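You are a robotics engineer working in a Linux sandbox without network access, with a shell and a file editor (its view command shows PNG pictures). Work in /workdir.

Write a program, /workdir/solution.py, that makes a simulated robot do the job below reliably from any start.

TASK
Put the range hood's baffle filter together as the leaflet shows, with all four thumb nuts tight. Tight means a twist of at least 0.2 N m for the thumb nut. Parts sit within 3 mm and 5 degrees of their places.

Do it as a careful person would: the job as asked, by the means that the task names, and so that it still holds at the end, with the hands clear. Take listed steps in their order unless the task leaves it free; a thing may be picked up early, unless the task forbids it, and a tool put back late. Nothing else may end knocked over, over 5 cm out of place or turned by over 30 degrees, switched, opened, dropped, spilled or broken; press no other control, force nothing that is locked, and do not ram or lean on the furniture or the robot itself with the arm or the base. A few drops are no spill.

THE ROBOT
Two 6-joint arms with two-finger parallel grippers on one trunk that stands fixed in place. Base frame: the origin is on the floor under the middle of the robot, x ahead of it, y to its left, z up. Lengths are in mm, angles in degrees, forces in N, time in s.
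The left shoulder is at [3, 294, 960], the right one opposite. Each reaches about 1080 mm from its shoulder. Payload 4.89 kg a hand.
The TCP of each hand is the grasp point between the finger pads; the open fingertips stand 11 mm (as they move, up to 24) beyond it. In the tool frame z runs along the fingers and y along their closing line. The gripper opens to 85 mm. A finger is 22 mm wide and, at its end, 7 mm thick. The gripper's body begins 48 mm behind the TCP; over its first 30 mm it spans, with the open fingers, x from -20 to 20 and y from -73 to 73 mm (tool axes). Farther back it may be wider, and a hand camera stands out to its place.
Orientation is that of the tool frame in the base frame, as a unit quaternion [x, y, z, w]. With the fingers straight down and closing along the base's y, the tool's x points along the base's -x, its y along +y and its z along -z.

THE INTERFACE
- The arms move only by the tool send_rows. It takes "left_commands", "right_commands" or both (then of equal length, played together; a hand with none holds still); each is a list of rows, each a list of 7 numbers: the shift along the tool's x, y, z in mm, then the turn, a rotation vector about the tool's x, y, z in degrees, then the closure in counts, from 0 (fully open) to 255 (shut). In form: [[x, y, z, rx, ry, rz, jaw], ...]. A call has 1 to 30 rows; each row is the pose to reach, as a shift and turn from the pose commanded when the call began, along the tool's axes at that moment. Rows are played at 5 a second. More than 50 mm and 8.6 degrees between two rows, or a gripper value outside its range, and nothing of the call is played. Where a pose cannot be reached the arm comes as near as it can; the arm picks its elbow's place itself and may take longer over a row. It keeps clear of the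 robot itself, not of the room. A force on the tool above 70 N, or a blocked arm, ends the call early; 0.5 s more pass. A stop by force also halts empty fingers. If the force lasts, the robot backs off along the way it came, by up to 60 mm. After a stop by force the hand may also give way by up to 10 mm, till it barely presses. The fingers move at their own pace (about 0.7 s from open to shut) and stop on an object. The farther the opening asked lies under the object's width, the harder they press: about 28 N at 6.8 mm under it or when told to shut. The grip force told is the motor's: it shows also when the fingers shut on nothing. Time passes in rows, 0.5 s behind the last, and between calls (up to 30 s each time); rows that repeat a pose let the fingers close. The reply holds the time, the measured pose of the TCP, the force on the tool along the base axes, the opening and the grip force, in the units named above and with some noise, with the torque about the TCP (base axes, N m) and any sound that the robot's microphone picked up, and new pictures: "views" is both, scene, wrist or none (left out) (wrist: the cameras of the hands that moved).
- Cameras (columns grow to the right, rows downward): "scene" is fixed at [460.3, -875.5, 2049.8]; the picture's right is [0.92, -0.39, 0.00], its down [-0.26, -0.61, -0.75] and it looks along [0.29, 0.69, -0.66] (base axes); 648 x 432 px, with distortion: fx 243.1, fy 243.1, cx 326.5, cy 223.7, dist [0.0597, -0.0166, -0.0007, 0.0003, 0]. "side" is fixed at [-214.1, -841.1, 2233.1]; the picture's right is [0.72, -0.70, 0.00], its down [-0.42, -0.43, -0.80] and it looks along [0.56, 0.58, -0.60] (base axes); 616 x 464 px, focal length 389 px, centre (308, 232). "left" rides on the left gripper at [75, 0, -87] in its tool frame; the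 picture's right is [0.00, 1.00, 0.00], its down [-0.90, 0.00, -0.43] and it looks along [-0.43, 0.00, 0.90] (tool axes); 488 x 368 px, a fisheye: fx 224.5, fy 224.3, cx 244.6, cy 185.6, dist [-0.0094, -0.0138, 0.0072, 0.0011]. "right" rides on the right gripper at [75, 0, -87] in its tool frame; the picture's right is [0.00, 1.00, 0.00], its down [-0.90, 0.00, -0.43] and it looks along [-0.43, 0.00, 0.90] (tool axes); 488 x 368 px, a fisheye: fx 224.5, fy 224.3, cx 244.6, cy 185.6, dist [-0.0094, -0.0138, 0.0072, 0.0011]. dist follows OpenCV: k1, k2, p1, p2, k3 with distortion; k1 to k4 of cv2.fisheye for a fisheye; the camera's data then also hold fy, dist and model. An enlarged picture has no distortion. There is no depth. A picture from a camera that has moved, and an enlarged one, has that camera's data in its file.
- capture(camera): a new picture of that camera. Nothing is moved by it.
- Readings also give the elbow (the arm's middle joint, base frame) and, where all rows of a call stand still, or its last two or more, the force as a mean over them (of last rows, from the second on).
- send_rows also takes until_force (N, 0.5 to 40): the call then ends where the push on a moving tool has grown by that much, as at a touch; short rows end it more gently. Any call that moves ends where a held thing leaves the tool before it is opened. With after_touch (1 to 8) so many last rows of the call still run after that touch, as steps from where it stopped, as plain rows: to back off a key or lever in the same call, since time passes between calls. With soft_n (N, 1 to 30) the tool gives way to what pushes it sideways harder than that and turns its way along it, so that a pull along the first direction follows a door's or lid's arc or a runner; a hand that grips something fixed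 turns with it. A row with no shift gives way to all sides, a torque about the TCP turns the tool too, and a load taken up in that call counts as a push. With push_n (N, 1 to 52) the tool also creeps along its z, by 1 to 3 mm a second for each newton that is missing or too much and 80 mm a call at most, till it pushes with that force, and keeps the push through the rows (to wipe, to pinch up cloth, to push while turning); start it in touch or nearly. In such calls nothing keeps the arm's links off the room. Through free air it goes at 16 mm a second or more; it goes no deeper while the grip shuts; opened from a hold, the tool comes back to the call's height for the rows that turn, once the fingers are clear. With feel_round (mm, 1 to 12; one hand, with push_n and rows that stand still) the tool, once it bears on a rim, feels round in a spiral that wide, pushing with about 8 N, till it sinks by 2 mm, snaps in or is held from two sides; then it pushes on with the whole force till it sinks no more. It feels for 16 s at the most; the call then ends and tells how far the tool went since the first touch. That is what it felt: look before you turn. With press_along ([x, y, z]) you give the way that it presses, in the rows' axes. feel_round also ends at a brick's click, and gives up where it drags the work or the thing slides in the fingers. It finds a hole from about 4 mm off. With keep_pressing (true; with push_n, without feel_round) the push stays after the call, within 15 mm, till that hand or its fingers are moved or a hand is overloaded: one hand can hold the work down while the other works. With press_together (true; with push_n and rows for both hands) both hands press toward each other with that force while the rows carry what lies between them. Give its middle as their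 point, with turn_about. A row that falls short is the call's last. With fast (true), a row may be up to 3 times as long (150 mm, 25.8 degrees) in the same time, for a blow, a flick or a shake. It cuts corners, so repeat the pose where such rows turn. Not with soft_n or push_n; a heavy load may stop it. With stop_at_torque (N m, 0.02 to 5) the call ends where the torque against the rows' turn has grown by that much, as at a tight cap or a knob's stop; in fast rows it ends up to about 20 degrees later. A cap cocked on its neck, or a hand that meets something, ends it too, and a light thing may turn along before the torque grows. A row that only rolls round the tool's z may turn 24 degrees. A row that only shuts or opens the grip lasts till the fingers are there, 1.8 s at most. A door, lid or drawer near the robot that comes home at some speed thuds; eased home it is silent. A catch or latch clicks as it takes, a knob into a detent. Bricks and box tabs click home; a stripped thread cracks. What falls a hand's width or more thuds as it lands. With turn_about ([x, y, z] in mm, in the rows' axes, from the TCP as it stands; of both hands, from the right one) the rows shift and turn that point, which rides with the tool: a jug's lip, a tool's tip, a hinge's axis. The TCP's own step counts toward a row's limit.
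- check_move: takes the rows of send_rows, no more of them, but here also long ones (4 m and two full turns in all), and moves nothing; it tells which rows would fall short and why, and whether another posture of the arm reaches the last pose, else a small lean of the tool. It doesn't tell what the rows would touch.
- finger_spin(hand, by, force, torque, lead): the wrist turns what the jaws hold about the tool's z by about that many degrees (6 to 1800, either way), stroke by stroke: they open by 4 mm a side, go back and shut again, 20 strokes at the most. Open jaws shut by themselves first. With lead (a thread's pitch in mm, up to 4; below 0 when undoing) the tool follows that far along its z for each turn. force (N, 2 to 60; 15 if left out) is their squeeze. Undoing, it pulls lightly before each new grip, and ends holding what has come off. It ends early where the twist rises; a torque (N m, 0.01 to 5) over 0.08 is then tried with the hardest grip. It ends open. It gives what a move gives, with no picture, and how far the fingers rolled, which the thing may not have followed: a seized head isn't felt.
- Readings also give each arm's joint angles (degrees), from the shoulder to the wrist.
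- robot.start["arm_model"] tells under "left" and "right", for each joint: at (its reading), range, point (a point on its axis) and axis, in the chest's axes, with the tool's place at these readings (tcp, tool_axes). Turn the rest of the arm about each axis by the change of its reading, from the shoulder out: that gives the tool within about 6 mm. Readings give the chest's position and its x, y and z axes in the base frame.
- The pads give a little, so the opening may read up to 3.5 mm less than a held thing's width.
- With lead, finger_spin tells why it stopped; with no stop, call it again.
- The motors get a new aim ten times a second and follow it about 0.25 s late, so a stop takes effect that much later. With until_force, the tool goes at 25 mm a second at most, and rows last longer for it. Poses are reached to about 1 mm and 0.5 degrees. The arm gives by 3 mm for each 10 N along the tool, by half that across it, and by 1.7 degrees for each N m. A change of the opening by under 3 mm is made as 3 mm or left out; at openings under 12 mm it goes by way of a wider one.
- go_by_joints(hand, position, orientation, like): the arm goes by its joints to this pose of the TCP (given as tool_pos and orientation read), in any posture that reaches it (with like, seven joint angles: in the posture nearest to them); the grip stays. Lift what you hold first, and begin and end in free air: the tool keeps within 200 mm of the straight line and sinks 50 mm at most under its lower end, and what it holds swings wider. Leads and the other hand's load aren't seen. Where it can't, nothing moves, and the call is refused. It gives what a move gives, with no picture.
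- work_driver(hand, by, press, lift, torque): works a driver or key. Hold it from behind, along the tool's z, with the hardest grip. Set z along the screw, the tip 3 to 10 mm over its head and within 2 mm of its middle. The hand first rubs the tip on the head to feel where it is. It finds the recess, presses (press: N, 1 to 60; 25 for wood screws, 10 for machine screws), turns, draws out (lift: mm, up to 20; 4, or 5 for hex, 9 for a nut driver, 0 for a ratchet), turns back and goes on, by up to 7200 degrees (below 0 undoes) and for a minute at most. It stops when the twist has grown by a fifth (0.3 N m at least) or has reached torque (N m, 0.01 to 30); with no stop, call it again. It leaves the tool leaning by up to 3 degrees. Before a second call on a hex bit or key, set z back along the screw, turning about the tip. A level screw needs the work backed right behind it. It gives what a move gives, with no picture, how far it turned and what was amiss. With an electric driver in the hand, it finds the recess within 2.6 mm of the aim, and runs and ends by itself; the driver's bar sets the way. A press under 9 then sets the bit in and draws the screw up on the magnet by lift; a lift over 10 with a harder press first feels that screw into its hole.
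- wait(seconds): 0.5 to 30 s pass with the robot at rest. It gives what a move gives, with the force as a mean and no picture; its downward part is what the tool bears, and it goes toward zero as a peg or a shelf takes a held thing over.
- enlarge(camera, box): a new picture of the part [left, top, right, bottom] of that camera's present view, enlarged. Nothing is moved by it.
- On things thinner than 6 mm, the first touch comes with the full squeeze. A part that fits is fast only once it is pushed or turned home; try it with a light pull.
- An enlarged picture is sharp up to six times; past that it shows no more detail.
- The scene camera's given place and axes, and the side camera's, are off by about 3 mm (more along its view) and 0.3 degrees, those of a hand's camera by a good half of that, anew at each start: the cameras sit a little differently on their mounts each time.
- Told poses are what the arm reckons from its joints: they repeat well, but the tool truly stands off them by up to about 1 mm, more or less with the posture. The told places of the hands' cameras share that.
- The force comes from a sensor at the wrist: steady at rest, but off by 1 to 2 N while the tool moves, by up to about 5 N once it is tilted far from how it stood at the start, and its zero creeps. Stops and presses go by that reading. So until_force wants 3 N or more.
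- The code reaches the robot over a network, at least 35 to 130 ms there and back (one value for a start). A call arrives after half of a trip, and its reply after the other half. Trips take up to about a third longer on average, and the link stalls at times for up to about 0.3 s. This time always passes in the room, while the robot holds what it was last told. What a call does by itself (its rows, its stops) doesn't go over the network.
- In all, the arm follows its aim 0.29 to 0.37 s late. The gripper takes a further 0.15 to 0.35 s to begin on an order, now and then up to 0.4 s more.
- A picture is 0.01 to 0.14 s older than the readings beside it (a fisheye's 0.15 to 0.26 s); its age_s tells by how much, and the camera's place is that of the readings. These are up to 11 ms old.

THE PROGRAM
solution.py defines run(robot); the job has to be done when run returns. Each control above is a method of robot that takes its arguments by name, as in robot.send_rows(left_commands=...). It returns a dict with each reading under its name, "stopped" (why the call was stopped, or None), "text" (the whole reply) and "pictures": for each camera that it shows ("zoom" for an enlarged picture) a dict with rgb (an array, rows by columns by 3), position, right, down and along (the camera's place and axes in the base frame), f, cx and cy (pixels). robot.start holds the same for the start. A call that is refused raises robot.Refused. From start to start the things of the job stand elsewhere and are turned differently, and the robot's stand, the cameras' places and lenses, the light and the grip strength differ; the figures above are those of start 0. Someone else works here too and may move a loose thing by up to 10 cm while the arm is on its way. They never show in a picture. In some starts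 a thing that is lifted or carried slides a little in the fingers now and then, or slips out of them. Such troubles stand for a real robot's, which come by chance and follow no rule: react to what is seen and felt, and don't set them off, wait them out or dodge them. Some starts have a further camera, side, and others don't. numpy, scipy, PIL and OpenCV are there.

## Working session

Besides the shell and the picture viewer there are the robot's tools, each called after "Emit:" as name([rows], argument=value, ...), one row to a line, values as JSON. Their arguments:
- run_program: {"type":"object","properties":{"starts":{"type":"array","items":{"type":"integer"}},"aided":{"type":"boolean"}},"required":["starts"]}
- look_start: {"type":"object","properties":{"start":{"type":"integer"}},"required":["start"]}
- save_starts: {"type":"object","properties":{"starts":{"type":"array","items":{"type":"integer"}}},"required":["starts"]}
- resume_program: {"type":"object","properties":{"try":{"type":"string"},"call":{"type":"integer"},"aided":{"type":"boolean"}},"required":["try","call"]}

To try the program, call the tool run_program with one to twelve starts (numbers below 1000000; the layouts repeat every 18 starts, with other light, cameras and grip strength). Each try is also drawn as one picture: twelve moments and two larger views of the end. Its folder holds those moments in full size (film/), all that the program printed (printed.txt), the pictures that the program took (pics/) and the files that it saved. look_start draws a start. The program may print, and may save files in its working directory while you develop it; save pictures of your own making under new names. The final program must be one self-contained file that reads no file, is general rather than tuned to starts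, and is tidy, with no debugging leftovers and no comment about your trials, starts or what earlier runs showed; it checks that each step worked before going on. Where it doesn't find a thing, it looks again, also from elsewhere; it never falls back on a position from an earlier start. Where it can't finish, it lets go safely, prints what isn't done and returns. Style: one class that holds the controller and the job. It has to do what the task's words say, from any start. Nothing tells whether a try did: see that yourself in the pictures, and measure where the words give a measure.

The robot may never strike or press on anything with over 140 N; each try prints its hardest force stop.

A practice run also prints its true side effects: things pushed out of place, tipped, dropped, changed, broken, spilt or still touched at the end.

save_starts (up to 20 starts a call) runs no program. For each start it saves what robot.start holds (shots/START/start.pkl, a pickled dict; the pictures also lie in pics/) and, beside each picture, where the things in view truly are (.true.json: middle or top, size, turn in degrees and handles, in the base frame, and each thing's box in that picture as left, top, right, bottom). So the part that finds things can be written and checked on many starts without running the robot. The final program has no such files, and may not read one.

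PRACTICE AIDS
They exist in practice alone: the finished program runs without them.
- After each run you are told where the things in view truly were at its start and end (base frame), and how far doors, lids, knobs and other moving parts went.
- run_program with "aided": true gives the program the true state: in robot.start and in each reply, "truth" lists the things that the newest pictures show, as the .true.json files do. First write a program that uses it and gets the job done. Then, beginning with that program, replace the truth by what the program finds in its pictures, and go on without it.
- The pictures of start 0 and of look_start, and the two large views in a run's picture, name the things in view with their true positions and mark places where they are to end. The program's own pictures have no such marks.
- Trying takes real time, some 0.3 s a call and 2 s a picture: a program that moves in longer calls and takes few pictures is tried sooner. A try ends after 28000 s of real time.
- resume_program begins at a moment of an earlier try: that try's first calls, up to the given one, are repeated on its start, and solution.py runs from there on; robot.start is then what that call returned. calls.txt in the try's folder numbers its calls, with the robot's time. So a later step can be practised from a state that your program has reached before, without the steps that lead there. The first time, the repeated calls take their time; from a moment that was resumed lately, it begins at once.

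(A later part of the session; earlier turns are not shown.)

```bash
        lifted = raised(self.aim[hand], height - self.aim[hand][2, 3])
        return [drawn_in(hand, where) for where in [lifted, *ends, raised(target, height - target[2, 3])]] + [target]

    def lower(self, *targets, hand="right", pace=5.0, force=6.0):
        """Go through the targets, but no farther than a touch. Tells how far over the last the tool ended."""
        self.move(*targets, hand=hand, pace=pace, until_force=force)
        return self.tool(hand)[2, 3] - targets[-1][2, 3]

    def feel(self, point):
        """Touch down with shut fingers. Tells how far over the point they met something; they go 10 mm under it at the most."""
        tool = pressing_on(point, yaw_of(self.frame), 12)
        above = drawn_in("right", raised(tool, self.table + CARRY - point[2]))
        self.travel(above, opening=0, hold=3 if self.width() > 5 else 0)
        excess = self.lower(raised(tool, 8)) + 8
        if excess < 10:
            excess = self.lower(raised(tool, -10), pace=1.0, force=5) - 10
        log('feel', round(excess, 2))  #DEV
        self.move(above)
        return excess

    # ------------------------------------------------------------ looking

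    def view(self, hand="right"):
        """The picture of the last reply, or a new one."""
        if hand not in (self.reply.get("pictures") or {}) or self.reply["stopped"]:
            self.move(hand=hand, hold=2, views="wrist")
        view = make_view(self.reply["pictures"][hand], self.tool(hand), self.width(hand), self.mount[hand])
        keep_view(self, view, self.reply["pictures"][hand])  #DEV
        return view

    def look_from(self, where, hand="right", opening=WIDE_OPEN, **options):
        self.travel(drawn_in(hand, where), hand, opening=opening, hold=2, views="wrist", **options)
        return self.view(hand)

    def fitted(self):
        """The seated parts, as pairs of kind and pose."""
        return [(kind, self.frame @ seat) for kind, seat in self.seated]

    def on_table(self, where):
        """The pose laid flat on the table, with the one of a part's two like ends ahead that points away from the robot."""
        return level(*where[:2, 3], self.table, wrapped(yaw_of(where), 180))

    def follow_frame(self, view, held=(), reach=5.0):
        """Refine the frame's pose. Tells whether the frame is still about where it was.

        Past a held part the frame's heading shows less well, so it is kept unless the frame has clearly moved.
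        """
        solids = [*self.fitted(), *held]
        found = fit_lying(view, "frame", self.frame, reach, solids)
        if held and np.all(np.abs(step_between(self.frame, found["pose"])[[0, 1, 5]]) < (2, 2, 0.8)):
            log('  frame free', round(found['quality'], 2), step_between(self.frame, found['pose']).round(2))  #DEV
            found = fit(view, "frame", self.frame, (1.5, 1.5, 0, 0, 0, 0), (2, 2, 0.3, 0.03, 0.03, 0.02), solids)
        log('  frame', round(found['quality'], 2), step_between(self.frame, found['pose']).round(2), fits=[found])  #DEV
        if found["quality"] > 0.4:
            self.frame = self.on_table(found["pose"])
        return found["quality"] > 0.4

    def take_stock(self, view):
        """Bring the frame's place, the list of loose parts and the map of the table up to date with a picture."""
        flat = top_view(view, self.table + 12)
        outlines = sorted(find_outlines(flat) + find_discs(flat), reverse=True)
        for score, _, x, y, yaw in [outline for outline in outlines if outline[1] == "frame"][:1]:
            guess = level(x, y, self.table, yaw)
            if self.frame is None or apart(guess, self.frame) > 12 or abs(wrapped(yaw - yaw_of(self.frame), 180)) > 5:
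                found = fit_lying(view, "frame", guess, 8, sink=2)
                log('  frame outline', round(score, 2), round(found['quality'], 2), show(found['pose']), fits=[found])  #DEV
                if found["quality"] > 0.4 and score > 0.6:
                    self.frame = self.on_table(found["pose"])
        taken = [] if self.frame is None else [footprint("frame", self.frame)]
        self.loose = [part for part in self.loose if not shows_wood(flat, part["kind"], part["pose"])]
        for outline in outlines:
            part = None if outline[1] == "frame" else self.identify(view, outline, taken)
            if part:
                taken.append(footprint(part["kind"], part["pose"]))
                rivals = [old for old in self.loose if overlap(footprint(old["kind"], old["pose"]), taken[-1]) > 0.3]
                if all(part["score"] > old["score"] - 0.12 for old in rivals):
                    self.forget(*rivals)
                    self.loose.append(part)
        self.map_table(view)

    def forget(self, *parts):
        self.loose = [part for part in self.loose if not any(part is gone for gone in parts)]

    def identify(self, view, outline, taken):
        """The part that an outline belongs to, if any."""
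        score, kind, x, y, yaw = outline
        shape, guess = "cover" if kind == "channel" else kind, level(x, y, self.table, yaw)
        if any(overlap(footprint(shape, guess), other) > 0.3 for other in taken):
            return None
        found = fit_lengthwise(view, shape, guess)
        if kind == "channel":
            holes = shows_holes(view, found["pose"])
            if holes is None:
                return None
            kind = "cover" if holes else "trough"
            found = found if holes else fit_lengthwise(view, kind, self.on_table(found["pose"]))
        log('  seen', kind, round(score, 2), round(found['quality'], 2), round(found['ends'], 2), show(found['pose']), fits=[found])  #DEV
        if found["quality"] < 0.3:
            return None
        return {"kind": kind, "pose": self.on_table(found["pose"]), "score": score, "view": view}

    def map_table(self, view):
        """Mark the table as bare where the picture shows wood or one of the filter's own parts."""
        flat = top_view(view, self.table)
        column, row = map_cells(flat["points"][flat["seen"] & (flat["foreign"] < 0.3) & ~flat["gaudy"]]).T
        self.bare[row, column] = 1
        for part in self.loose:
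            cv2.fillConvexPoly(self.bare, map_cells(footprint(part["kind"], part["pose"], 8)), 1)
        if self.frame is not None:
            cv2.fillConvexPoly(self.bare, map_cells(footprint("frame", self.frame, 12)), 1)

    def survey(self, lookouts, until=lambda: False):
        """Look over the table from these places, or until what is sought has been found."""
        for where in lookouts:
            if until():
                return
            self.take_stock(self.look_from(where))

    def over_frame(self, turn=0.0, height=140.0):
        return downward(self.frame[0, 3] - 20, self.frame[1, 3], self.table + height, yaw_of(self.frame) + turn)

    def find_frame(self):
        """Measure the frame from above; if it is not where it was, first look for it all over the table."""
        for lookout in [None, *LOOKOUTS, *MORE_LOOKOUTS]:
            known = self.frame
            if lookout is not None:
                self.take_stock(self.look_from(lookout))
            if lookout is None or self.frame is not known:
                view = self.look_from(self.over_frame())
                self.take_stock(view)
                if self.follow_frame(view, reach=10):
                    return
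        raise Unfinished("the frame was not found again")

    # ------------------------------------------------------------ getting ready

    def prepare(self):
        """Find everything, feel the table's height and learn how the right hand's camera sits."""
        self.survey(LOOKOUTS)
        self.survey(MORE_LOOKOUTS, until=lambda: self.frame is not None)
        if self.frame is None:
            raise Unfinished("the frame was not found")
        outlines = [footprint(part["kind"], part["pose"]) for part in self.loose if part["score"] > SURE]
        self.work_area = cv2.convexHull(np.vstack([footprint("frame", self.frame), *outlines]))
        if not any(self.feel_table() and self.calibrate() for _ in range(4)):
            raise Unfinished("the frame could not be measured")

    def feel_table(self):
        """Touch the table through the empty frame."""
        self.take_stock(self.look_from(self.over_frame()))
        excess = self.feel(apply(self.frame, (-10, -40, 0)))
        if abs(excess) > 7:
            return False
        self.table += excess
        for where in [self.frame] + [part["pose"] for part in self.loose]:
            where[2, 3] = self.table
        return True

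    def calibrate(self):
        """Find the camera mount with which views of the frame, from different sides, agree."""
        views = [self.look_from(self.over_frame(turn, height)) for turn, height in ((-70, 140), (70, 110), (0, 140), (0, 70))]
        state = np.zeros(9)

        def unpack(values):
            return moved(self.frame, (*values[:2], 0, 0, 0, values[2])), moved(np.eye(4), values[3:])

        def misses(values):
            frame, mount = unpack(values)
            across = [np.sum((project({**view, "camera": view["told"] @ mount}, apply(frame, found["points"])) - found["pixels"])
                             * found["normal"], 1) * np.sqrt(found["weight"]) for view, found in zip(views, fits)]
            return np.concatenate([*across, values[3:] / (2, 2, 2, 0.2, 0.2, 0.2)])

        for reach, sink in ((7, 4), (2, 1), (0.5, 0.3)):
            frame, mount = unpack(state)
            fits = [fit_lying({**view, "camera": view["told"] @ mount}, "frame", frame, reach, sink=sink) for view in views]
            if min(found["quality"] for found in fits) < 0.3:
                return False
            state = least_squares(misses, state, loss="soft_l1", x_scale="jac", max_nfev=20).x
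            log('calib', state.round(2), [round(found['quality'], 2) for found in fits], [step_between(frame, found['pose']).round(2)[[0, 1, 2, 5]] for found in fits])  #DEV
        if max(apart(found["pose"], frame) for found in fits) > 0.8:
            return False
        self.frame, self.mount["right"] = unpack(state)
        return True

    # ------------------------------------------------------------ choosing grips and places

    def height_maps(self, without=None):
        """How high things stand on the table, grown sideways by a tight and by a wide margin."""
        clutter = cv2.morphologyEx(1 - self.bare, cv2.MORPH_OPEN, np.ones((5, 5), np.uint8))
        heights = clutter.astype(np.float32) * CLUTTER_HEIGHT
        solids = [("frame", self.frame), *self.fitted(), *((part["kind"], part["pose"]) for part in self.loose if part is not without)]
        tops = [apply(where, [(low[0], low[1], high[2]), (high[0], low[1], high[2]), high, (low[0], high[1], high[2])])
                for kind, where in solids for low, high in SHAPES[kind]["boxes"]]
        for top in sorted(tops, key=lambda corners: corners[:, 2].max()):
            cv2.fillConvexPoly(heights, map_cells(top), float(top[:, 2].max() - self.table))
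        return [cv2.dilate(heights, cv2.getStructuringElement(cv2.MORPH_ELLIPSE, (size, size))) for size in (3, 13)]

    def crowding(self, maps, points):
        """A cost for how far these points reach into things on the table, or come close to them."""
        column, row = map_cells(points).T
        tight, wide = (np.clip(heights[row, column] - np.maximum(points[:, 2] - self.table, 0), 0, None) for heights in maps)
        return 10 * np.sum(np.minimum(tight / 5, 1)) + 0.3 * np.sum(np.minimum(wide / 5, 1))

    def ways_to_pick(self, part, seat):
        """Grips that take a part straight to its seat, or that take a nut to a nearer place."""
        kind = part["kind"]
        turns = range(0, 360, 15) if kind == "nut" else (0, 180)
        grips = [(0, pitch) for pitch in range(0, 37, 3)] if kind == "nut" else seating_grips(kind)
        for turn, (offset, pitch) in itertools.product(turns, grips):
            grip = grip_on(kind, offset, pitch)
            tool = part["pose"] @ level(0, 0, 0, turn) @ grip
            direct = (offset, pitch) in seating_grips(kind) and seats_with(self.frame, seat, grip)
            if reaches("right", tool) and (direct or kind == "nut"):
                swing = abs(yaw_of(tool) - yaw_of(self.frame @ seat))
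                yield {"action": "seat" if direct else "lift nearer", "hand": "right", "tool": tool, "grip": grip,
                       "opening": width_of(kind) + 8, "cost": DETOUR * (not direct) + pitch + 0.2 * offset + 0.05 * swing}

    def ways_to_slide(self, part):
        """Places for the shut fingertips on a long part, to slide it over the table."""
        kind, half = part["kind"], SHAPES[part["kind"]]["size"][0] / 2 - 9
        for hand, along, yaw, pitch in itertools.product(ARM_BASE, np.linspace(-half, half, 7), range(-45, 76, 15), (10, 20, 30, 36, 42)):
            tool = pressing_on(apply(part["pose"], (along, 0, TOP[kind])), yaw, pitch)
            if reaches(hand, tool, 0.99) and clears_counter(hand, tool):
                yield {"action": "slide nearer", "hand": hand, "tool": tool, "grip": np.linalg.inv(part["pose"]) @ tool, "opening": 0,
                       "cost": DETOUR * (1 if hand == "right" else 3) + pitch + 0.2 * abs(along) + 0.05 * abs(yaw - 20)}

    def plan_for(self, part, seat):
        """The best way to deal with a part, if there is any."""
        maps = self.height_maps(without=part)
        plans = [*self.ways_to_pick(part, seat), *(() if part["kind"] == "nut" else self.ways_to_slide(part))]
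        for plan in plans:
            failures = sum(np.linalg.norm(step_between(plan["tool"], failed)) < 8 for failed in self.failed_grips)
            plan["cost"] += 25 * failures + self.crowding(maps, apply(plan["tool"], hand_points(plan["opening"])))
            plan.update(part=part, kind=part["kind"])
        return min(plans, key=lambda plan: plan["cost"], default=None)

    def plan_next(self, kind, seat):
        """The best plan for any loose part of a kind; looks over the table again if there is none."""
        def plans():
            known = [part for part in self.loose if part["kind"] == kind and part["score"] > SURE]
            return [plan for plan in (self.plan_for(part, seat) for part in known) if plan]

        choice = plans()
        if not choice:
            self.survey(sorted(LOOKOUTS + MORE_LOOKOUTS, key=lambda where: apart(where, self.aim["right"])), until=plans)
            choice = plans()
        if not choice:
            raise Unfinished(f"no {kind} was found within reach")
        return min(choice, key=lambda plan: plan["cost"] + 0.03 * apart(plan["tool"], self.frame))

    def free_spot(self, plan, here):
        """A clear place near here from which a part can go straight to the frame. A sliding part needs a clear way there."""
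        hand, kind, grip, sliding = plan["hand"], plan["kind"], plan["grip"], plan["action"] == "slide nearer"
        maps, half = self.height_maps(without=plan["part"]), SHAPES[kind]["size"] * (0.5, 0.5, 0)
        room = 0 if sliding else width_of(kind) + 14
        moving = np.vstack([box_points([(-half, half)], (24, 4, 1)), apply(grip, hand_points(room))])
        gripping = apply(plain_grip(kind), hand_points(width_of(kind) + 14))
        (left, top), (right, bottom) = self.work_area.min((0, 1)), self.work_area.max((0, 1))
        yaws = (yaw_of(here),) if sliding else (0, 30, -30, 85, -85)
        best, least = plan["part"]["pose"], np.inf
        for x, y, yaw in itertools.product(np.arange(left, right, 16), np.arange(top, bottom, 16), yaws):
            spot = level(x, y, self.table, yaw)
            cost = 0.05 * apart(spot, here) + 0.05 * abs(yaw - yaw_of(here))
            if cost >= least or min(cv2.pointPolygonTest(self.work_area, corner.tolist(), True) for corner in footprint(kind, spot)) < -10:
                continue
            if reaches(hand, spot @ grip, 0.985) and clears_counter(hand, spot @ grip) and reaches("right", spot @ plain_grip(kind), 0.965):
                passed = [here + share * (spot - here) for share in np.linspace(0.1, 1, 10)] if sliding else [spot]
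                cost += 3 * (self.crowding(maps, apply(spot, gripping)) + max(self.crowding(maps, apply(at, moving)) for at in passed))
                if cost < least:
                    best, least = spot, cost
        log('spot', round(least, 1), show(best))  #DEV
        return best

    # ------------------------------------------------------------ taking and moving parts

    def holds(self, kind):
        return -5 < self.width() - width_of(kind) < 3

    def held_at(self, plan):
        """Where the right hand has the part."""
        return self.tool() @ np.linalg.inv(plan["grip"])

    def close_in(self, plan, seat):
        """Look at the planned part from close above. Gives the plan made anew from that picture, if the part is still there."""
        old = plan["part"]
        x, y, _, yaw, pitch = stance_of(plan["tool"])
        pitch = min(pitch, 24)
        view = self.look_from(level(x, y, self.table, yaw) @ downward(-pitch, 0, HOVER + 1.4 * pitch, 0, pitch), plan["hand"])
        self.forget(old)
        self.take_stock(view)
        for part in self.loose:
            if part["view"] is view and part["kind"] == old["kind"] and part["score"] > SURE and apart(part["pose"], old["pose"]) < 40:
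                return self.plan_for(part, seat)
        return None

    def slide_nearer(self, plan):
        """Press on the part with shut fingers and draw it to a free spot."""
        hand, tool, part = plan["hand"], plan["tool"], plan["part"]
        spot = self.free_spot(plan, part["pose"])
        log('slide', hand, plan['kind'], stance_of(tool).round(1), round(plan['cost'], 1), show(part['pose']))  #DEV
        if self.travel(drawn_in(hand, raised(tool, CARRY)), hand, opening=0, hold=3):
            self.lower(raised(tool, 18), hand=hand)
            if 1 < self.lower(raised(tool, -5), hand=hand, pace=2, force=5) < 20:
                end = pose(spot[:3, 3] - part["pose"][:3, 3]) @ self.aim[hand]
                self.move(end, hand=hand, pace=8, push_n=6, press_along=[float(share) for share in -end[2, :3]])
                part["pose"] = self.on_table(self.tool(hand) @ np.linalg.inv(plan["grip"]))
        self.failed_grips.append(tool)
        self.rise(HOVER, hand)

    def lying_at(self, kind, guess):
        """The pose of a part that the last picture shows lying about there; None if it doesn't."""
        found = fit_lying(self.view(), kind, guess, 4, sink=2)
        log('  under', round(found['quality'], 2), round(found['ends'], 2), step_between(guess, found['pose']).round(2), fits=[found])  #DEV
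        near = apart(found["pose"], guess) < 5 and abs(step_between(guess, found["pose"])[1]) < 3.5
        return found["pose"] if near and found["quality"] > 0.3 and found["ends"] > 0.25 else None

    def grasp(self, plan):
        """Close the fingers on the part, and measure how they have it. Gives its pose as the camera sees it, or None."""
        kind, tool = plan["kind"], plan["tool"]
        lying = tool @ np.linalg.inv(plan["grip"])
        if not (self.travel(drawn_in("right", raised(tool, 55)), opening=plan["opening"])
                and self.move(drawn_in("right", raised(tool, 22)), pace=15, hold=2, views="wrist")
                and self.lying_at(kind, lying) is not None and self.lower(tool) < 2.5):
            return None
        self.set_jaws(width_of(kind) - SQUEEZE, views="wrist")
        seen = self.lying_at(kind, lying) if self.holds(kind) else None
        if seen is not None:
            plan["grip"] = np.linalg.inv(level(*seen[:2, 3], self.table, yaw_of(seen))) @ self.tool()
        return seen

    def pick(self, plan):
        """Take the part and lift it. Tells whether the hand holds it."""
        kind = plan["kind"]
        log('pick', plan['kind'], plan['action'], stance_of(plan['grip']).round(1), round(plan['cost'], 1), show(plan['part']['pose']))  #DEV
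        seen = self.grasp(plan)
        if seen is None:
            log('NOTE', 'nograsp')  #DEV
            self.failed_grips.append(plan["tool"])
            self.set_jaws(plan["opening"])
            self.rise(HOVER)
            return False
        self.forget(plan["part"])
        self.carried, seen_in_hand = plan, np.linalg.inv(self.tool()) @ seen
        self.rise(CARRY + plan["grip"][2, 3], pace=15, hold=2, views="wrist")
        if self.holds(kind):
            self.allow_for_slide(plan, self.tool() @ seen_in_hand)
            return True
        self.recover(kind, self.held_at(plan))
        return False

    def allow_for_slide(self, plan, expected):
        """Correct the grip if the lifted part has slid between the pads; this shows best against the bare table."""
        found = fit(self.view(), plan["kind"], expected, (2, 0, 7, 0, 0, 0), (5, 0.5, 5, 0.1, 0.1, 0.3))
        slide = step_between(expected, found["pose"])[:3]
        log('  slid', round(found['quality'], 2), round(found['ends'], 2), slide.round(2), 'believed', self.held_at(plan)[:3].round(4).tolist(), fits=[found])  #DEV
        if found["quality"] > 0.4 and np.linalg.norm(slide) > 1.8:
            plan["grip"] = pose(-slide) @ plan["grip"]

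    def put_down(self, plan):
        """Lay the held part on a free spot of the table."""
        kind = plan["kind"]
        for _ in range(3):
            spot = self.free_spot(plan, self.on_table(self.held_at(plan)))
            tool = spot @ plan["grip"]
            self.travel(drawn_in("right", raised(tool, CARRY)), pace=30)
            if not self.holds(kind):
                self.recover(kind, self.held_at(plan))
                return
            if self.lower(raised(tool, 30), raised(tool, -12), pace=3, force=5) < 12 + 10:
                break
            cv2.fillConvexPoly(self.bare, map_cells(footprint(kind, spot)), 0)
        self.carried = None
        self.loose.append({"kind": kind, "pose": spot, "score": 0.8, "view": None})
        self.set_jaws(width_of(kind) + 10)
        self.rise(HOVER)

    def recover(self, kind, where):
        """Get back a part that came down about there: take it off the frame, or find it on the table."""
        log('NOTE', 'recover')  #DEV
        self.carried = None
        self.rise(HOVER)
        if kind == "nut" or overlap(footprint(kind, where), footprint("frame", self.frame)) < 0.3 or not self.take_off_frame(kind, where):
            self.take_stock(self.look_from(downward(where[0, 3], where[1, 3], self.table + HOVER + 60, 0, 8)))

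    def take_off_frame(self, kind, where):
        """Feel for a part that lies too high on the frame, and lay it back on the table. Tells whether there was one."""
        where = level(*where[:2, 3], self.table, yaw_of(where))
        lowest = min(seat[2, 3] for other, seat in STEPS if other == kind) + (-1.5 if kind == "bar" else 2)
        height = lowest + self.heights(kind, raised(where, lowest)).mean()
        grips = [grip for grip in (grip_on(kind, *how) for how in seating_grips(kind)) if reaches("right", raised(where, CARRY) @ grip)]
        if height < lowest or not grips:
            return False
        tool = raised(where, height) @ grips[0]
        for room in (4, 16):
            self.travel(raised(tool, CARRY - height), opening=width_of(kind) + room, hold=3)
            if self.lower(tool, pace=2) < 6:
                self.set_jaws(width_of(kind) - SQUEEZE)
                if self.holds(kind):
                    self.carried = {"action": "lift nearer", "hand": "right", "kind": kind, "grip": grips[0], "part": {"pose": where}}
                    self.rise(HOVER, pace=10)
                    self.put_down(self.carried)
                    return True
                self.set_jaws(width_of(kind) + room)
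        self.rise(HOVER)
        return False

    # ------------------------------------------------------------ seating parts

    def line_up(self, plan, seat, height):
        """Bring the held part over its seat, that high over the table, and measure the frame from there."""
        target = raised(self.frame @ seat, height - seat[2, 3]) @ plan["grip"]
        if not (self.travel(drawn_in("right", target), pace=30, hold=2, views="wrist") and self.holds(plan["kind"])):
            return False
        view = self.view()
        log('  lined', 'believed', self.held_at(plan)[:3].round(4).tolist())  #DEV
        return self.follow_frame(view, [(plan["kind"], self.held_at(plan))])

    def enter_channel(self, plan, seat):
        """Put a trough's or cover's near end in first, draw it to the rail, and let the far end down.

        Beside a neighbour it is let go a little high, where the fingers' ribs still clear that. Tells whether it went in.
        """
        kind, grip = plan["kind"], plan["grip"]
        end = SHAPES[kind]["size"][0] / 2

        def with_near_end(shift, height, tilt):
            return self.frame @ seat @ pose((shift - end, 0, height - seat[2, 3]), rotation([0, -tilt, 0])) @ pose((end, 0, 0)) @ grip

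        ribs = apply(grip, [(x, 0, fingertip(self.width()) - RIB_SETBACK) for x in (-7, 7)])
        beside = any(other == kind and apart(at, seat) < 50 for other, at in self.seated)
        gap = max(SHAPES[kind]["size"][2] - ribs[:, 2].min(), 0) if beside else -1.5
        self.move(with_near_end(4, RIM + 8, 8), pace=5)
        short = self.lower(with_near_end(4, RIM - 5, 8), pace=2)
        log('tilted', round(short, 2))  #DEV
        if short > 2.5:
            return False
        self.move(with_near_end(-0.8, RIM - 5, 8), pace=1.5)
        short = self.lower(with_near_end(-0.8, RIM - 5, 0), with_near_end(-0.3, seat[2, 3] + gap, 0), pace=1.5) + gap
        log('insert', kind, 'gap', round(gap, 2), 'short', round(short, 2))  #DEV
        return short < max(gap, 0) + 2.5

    def enter_on_studs(self, plan, seat):
        """Lower a bar over its studs, or a nut to the thread and start it there. Tells whether it went on."""
        kind, home = plan["kind"], self.frame @ seat @ plan["grip"]
        self.move(raised(home, ENTRY[kind] - seat[2, 3]), hold=1)
        short = self.lower(raised(home, -1.5), pace=1.5) - 1.5
        log('insert', kind, 'gap', 0, 'short', round(short, 2), step_between(home, self.tool()).round(2))  #DEV
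        return short < 2.5 if kind == "bar" else short < THREAD_START + 2 and self.start_thread(plan)

    def start_thread(self, plan):
        """Give the held nut half a turn under a light push. Tells whether it then holds against a light pull."""
        axis = self.held_at(plan)[:3, 3]
        self.move(*(swung(self.aim["right"], axis, -angle) for angle in range(29, 175, 29)), push_n=5)
        height = self.tool()[2, 3]
        self.move(raised(self.aim["right"], 7), pace=0.6, until_force=4)
        return self.tool()[2, 3] < height + 3

    def twist(self, start, angle, pace, torque):
        """From this tool pose grip the nut, turn it on, let go and roll back. Tells whether the twist reached that torque."""
        self.move(start)
        self.roll(angle, pace, 0, stop_at_torque=torque)
        reached = "torque" in (self.reply["stopped"] or "") and self.holds("nut")
        self.roll(yaw_of(self.aim["right"]) - yaw_of(start), 24, width_of("nut") + 10)
        return reached

    def screw_down(self, nut):
        """Turn a started nut down to its seat and tighten it. Tells whether the twist was felt."""
        start = raised(nut, 1.5) @ grip_on("nut")
        self.set_jaws(width_of("nut") + 10)
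        self.travel(start, pace=10)
        return any(self.twist(start, 192, 16, SEATED_TWIST) and any(self.twist(start, 60, 3, torque) for torque in TIGHT_TWISTS)
                   for _ in range(16))

    def heights(self, kind, where):
        """How far over that place the part is felt, at each of its spots."""
        return np.array([self.feel(apply(where, (along, 0, TOP[kind]))) for along in TOUCH_SPOTS[kind]])

    def finish_nut(self, place, seat):
        """Tighten the nut that has been started at this place. Tells whether it is tight on its seat, or has come off."""
        nut = level(*place[:2], self.table + seat[2, 3], yaw_of(self.frame @ seat))
        for _ in range(3):
            tight = self.screw_down(nut)
            self.move(raised(self.aim["right"], 32), pace=10)
            excess = self.heights("nut", nut)[0]
            if excess < -3 or tight and excess < 2.2:
                return excess >= -3
            self.find_frame()
            nut = self.frame @ seat
        raise Unfinished("a nut would not turn tight")

    def insert(self, plan, seat, nudge):
        """Put the held part on its seat and let go. Tells whether it is then felt to sit there; if not, it is loose again."""
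        kind = plan["kind"]
        enter = self.enter_channel if kind in ("trough", "cover") else self.enter_on_studs
        entered = self.line_up(plan, seat, CARRY) and self.line_up(plan, seat, ENTRY[kind]) and enter(plan, seat @ level(*nudge, 0))
        where, held = self.held_at(plan), self.holds(kind)
        if held and not entered:
            self.rise(CARRY + 25 + plan["grip"][2, 3], pace=10)
            self.put_down(plan)
            return False
        self.carried = None
        if apart(where, self.frame @ seat) < 10:
            if kind == "nut":
                if held and self.finish_nut(where[:3, 3], seat):
                    return True
            else:
                self.set_jaws(width_of(kind) + 4)
                self.move(raised(self.aim["right"], 32), pace=10)
                if np.all(np.abs(self.heights(kind, self.frame @ seat)) < 2.2):
                    return True
        self.recover(kind, where)
        return False

    def pull_frame(self, kind):
        """Pull the frame by its near bar, no farther than the hand needs to reach all seats of this kind."""
        way = (ARM_BASE["right"] - self.frame[:3, 3]) * (1, 1, 0)
        goals = []
        for distance, turn in itertools.product(range(8, 200, 4), range(-8, 21, 2)):
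            goal = pose(way / np.linalg.norm(way) * distance) @ self.frame @ level(0, 0, 0, turn)
            if all(seats_with(goal, seat, plain_grip(kind), 0.975) for other, seat in STEPS if other == kind):
                bumps = sum(overlap(footprint("frame", goal, 20), footprint(part["kind"], part["pose"])) for part in self.loose)
                goals.append((distance + 1.5 * abs(turn) + 200 * bumps, distance, turn, goal))
        bars = [seat for other, seat in self.seated if other == "bar"]
        if not goals or not bars:
            raise Unfinished("the frame is out of reach")
        _, _, turn, goal = min(goals)
        handle = bars[0] @ grip_on("bar", -46 if turn > 5 else 0)
        log('pull', min(goals)[:3], show(goal))  #DEV
        self.travel(raised(self.frame @ handle, 40), opening=width_of("bar") + 6)
        if self.lower(self.frame @ handle, pace=3) < 2.5:
            self.set_jaws(width_of("bar") - SQUEEZE)
            if self.move(goal @ handle, pace=3, until_force=25):
                self.frame = goal
            self.set_jaws(width_of("bar") + 6)
        self.move(raised(self.aim["right"], 40), pace=10)

    def bring_within_reach(self, kind, seat):
        for _ in range(4):
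            if any(seats_with(self.frame, seat, grip_on(kind, *how), 0.984) for how in seating_grips(kind)):
                return
            self.pull_frame(kind)
            self.find_frame()
        raise Unfinished("the frame could not be brought within reach")

    # ------------------------------------------------------------ the steps

    def fit_part(self, kind, seat):
        """Get one part of this kind onto the seat."""
        nudges = itertools.cycle(NUDGES)
        for _ in range(20):
            self.bring_within_reach(kind, seat)
            plan = self.close_in(self.plan_next(kind, seat), seat)
            if plan is None:
                continue
            if plan["action"] == "slide nearer":
                self.slide_nearer(plan)
            elif not self.pick(plan):
                continue
            elif plan["action"] == "lift nearer":
                self.put_down(plan)
            else:
                done = self.insert(plan, seat, next(nudges))
                if done:
                    self.seated.append((kind, seat))
                else:  #DEV
                    log('TROUBLE')  #DEV
                self.find_frame()
                if done:
                    return
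        raise Unfinished(f"a {kind} could not be seated")

    def assemble(self):
        self.prepare()
        for kind, seat in STEPS[len(self.seated):]:
            checkpoint(self)  #DEV
            self.fit_part(kind, seat)
        checkpoint(self)  #DEV

    def withdraw(self):
        """Lay down what is still held, and take the hands clear."""
        if self.carried and self.holds(self.carried["kind"]):
            self.rise(CARRY + 25 + self.carried["grip"][2, 3], pace=10)
            self.put_down(self.carried)
        self.set_jaws(self.width() + 4)
        self.travel(PARKED["right"])

    def run(self):
        for stage in (self.assemble, self.withdraw):
            try:
                stage()
            except (Unfinished, self.robot.Refused) as trouble:
                print(f"Stopped: {trouble}")
        missing = collections.Counter(kind for kind, _ in STEPS[len(self.seated):])
        if missing:
            print("Not done:", ", ".join(f"{count} x {kind}" for kind, count in missing.items()), "still to be fitted.")
        else:
            print("The filter is put together, and all four nuts are tight.")


def run(robot):
    FilterAssembly(robot).run()
E
python3 - <<'E'
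s=open('/workdir/core.py').read()
s=s.replace("import itertools\n","import collections\nimport itertools\n",1)
s=s.replace('''    """A grid of points through each of the boxes."""
    shares = np.array(list(itertools.product(np.linspace(0, 1, count), repeat=3)))''','''    """A grid of points through each of the boxes, so many along each axis."""
    shares = np.array(list(itertools.product(*(np.linspace(0, 1, count) for count in counts))))''').replace("def box_points(boxes, count=3):","def box_points(boxes, counts=(3, 3, 3)):")
s=s.replace('''def hand_points(opening):''','''@functools.lru_cache(maxsize=None)
def hand_points(opening):''').replace("import itertools\n","import functools\nimport itertools\n",1)
s=s.replace("def fit_lengthwise(view, kind, guess, solids):","def fit_lengthwise(view, kind, guess):").replace("7, solids, sink=2))","7, sink=2))")
s=s.replace("def top_view(view, height, solids=()):","def top_view(view, height):").replace("seen = in_sight(view, points, solids)\n    colour","seen = in_sight(view, points)\n    colour")
s=s.replace('''def find_outlines(flat, names):
    """Places where the named outlines''','''def find_outlines(flat):
    """Places where the outlines''')
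a=s.index('def find_outlines'); b=s.index('def find_discs')
s=s[:a]+s[a:b].replace('in names','in OUTLINES')+s[b:]
s+='''

def shows_wood(flat, kind, where):
    """Whether the top view shows bare table where a part was."""
    half = SHAPES[kind]["size"] * (0.35, 0.2, 0)
    points = apply(where, box_points([(-half, half)], (7, 7, 1)))
    column, row = np.rint((points[:, :2] - flat["points"][0, 0, :2]) / CELL).astype(int).T
    inside = (np.minimum(column, row) >= 0) & (np.maximum(column, row) < len(flat["seen"]))
    cells = row[inside], column[inside]
    return np.sum(flat["seen"][cells] & (flat["foreign"][cells] < 0.2)) > 0.4 * len(points)
'''
open('/workdir/core.py','w').write(s)
b=open('/workdir/build.py').read()
b=b.replace("    src=core+'\\n\\n'+hooks+'\\n\\n'+job\n","    src=core+'\\n\\n'+hooks+'\\n\\n'+job.replace('        self.prepare()\\n','        restore(self) or self.prepare()\\n')\n")
open('/workdir/build.py','w').write(b)
E
sed -i "s/open('\/workdir\/job.py').read().split('class FilterAssembly')\[0\]/open('\/workdir\/job.py').read().split('class FilterAssembly')[0]/" job_consts.py; python3 build.py dev && python3 -m pyflakes solution.py 2>&1 | head; grep -n "restore" solution.py
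```

```text
python3.13: No module named pyflakes
525:def restore(job):
1247:        restore(self) or self.prepare()
```

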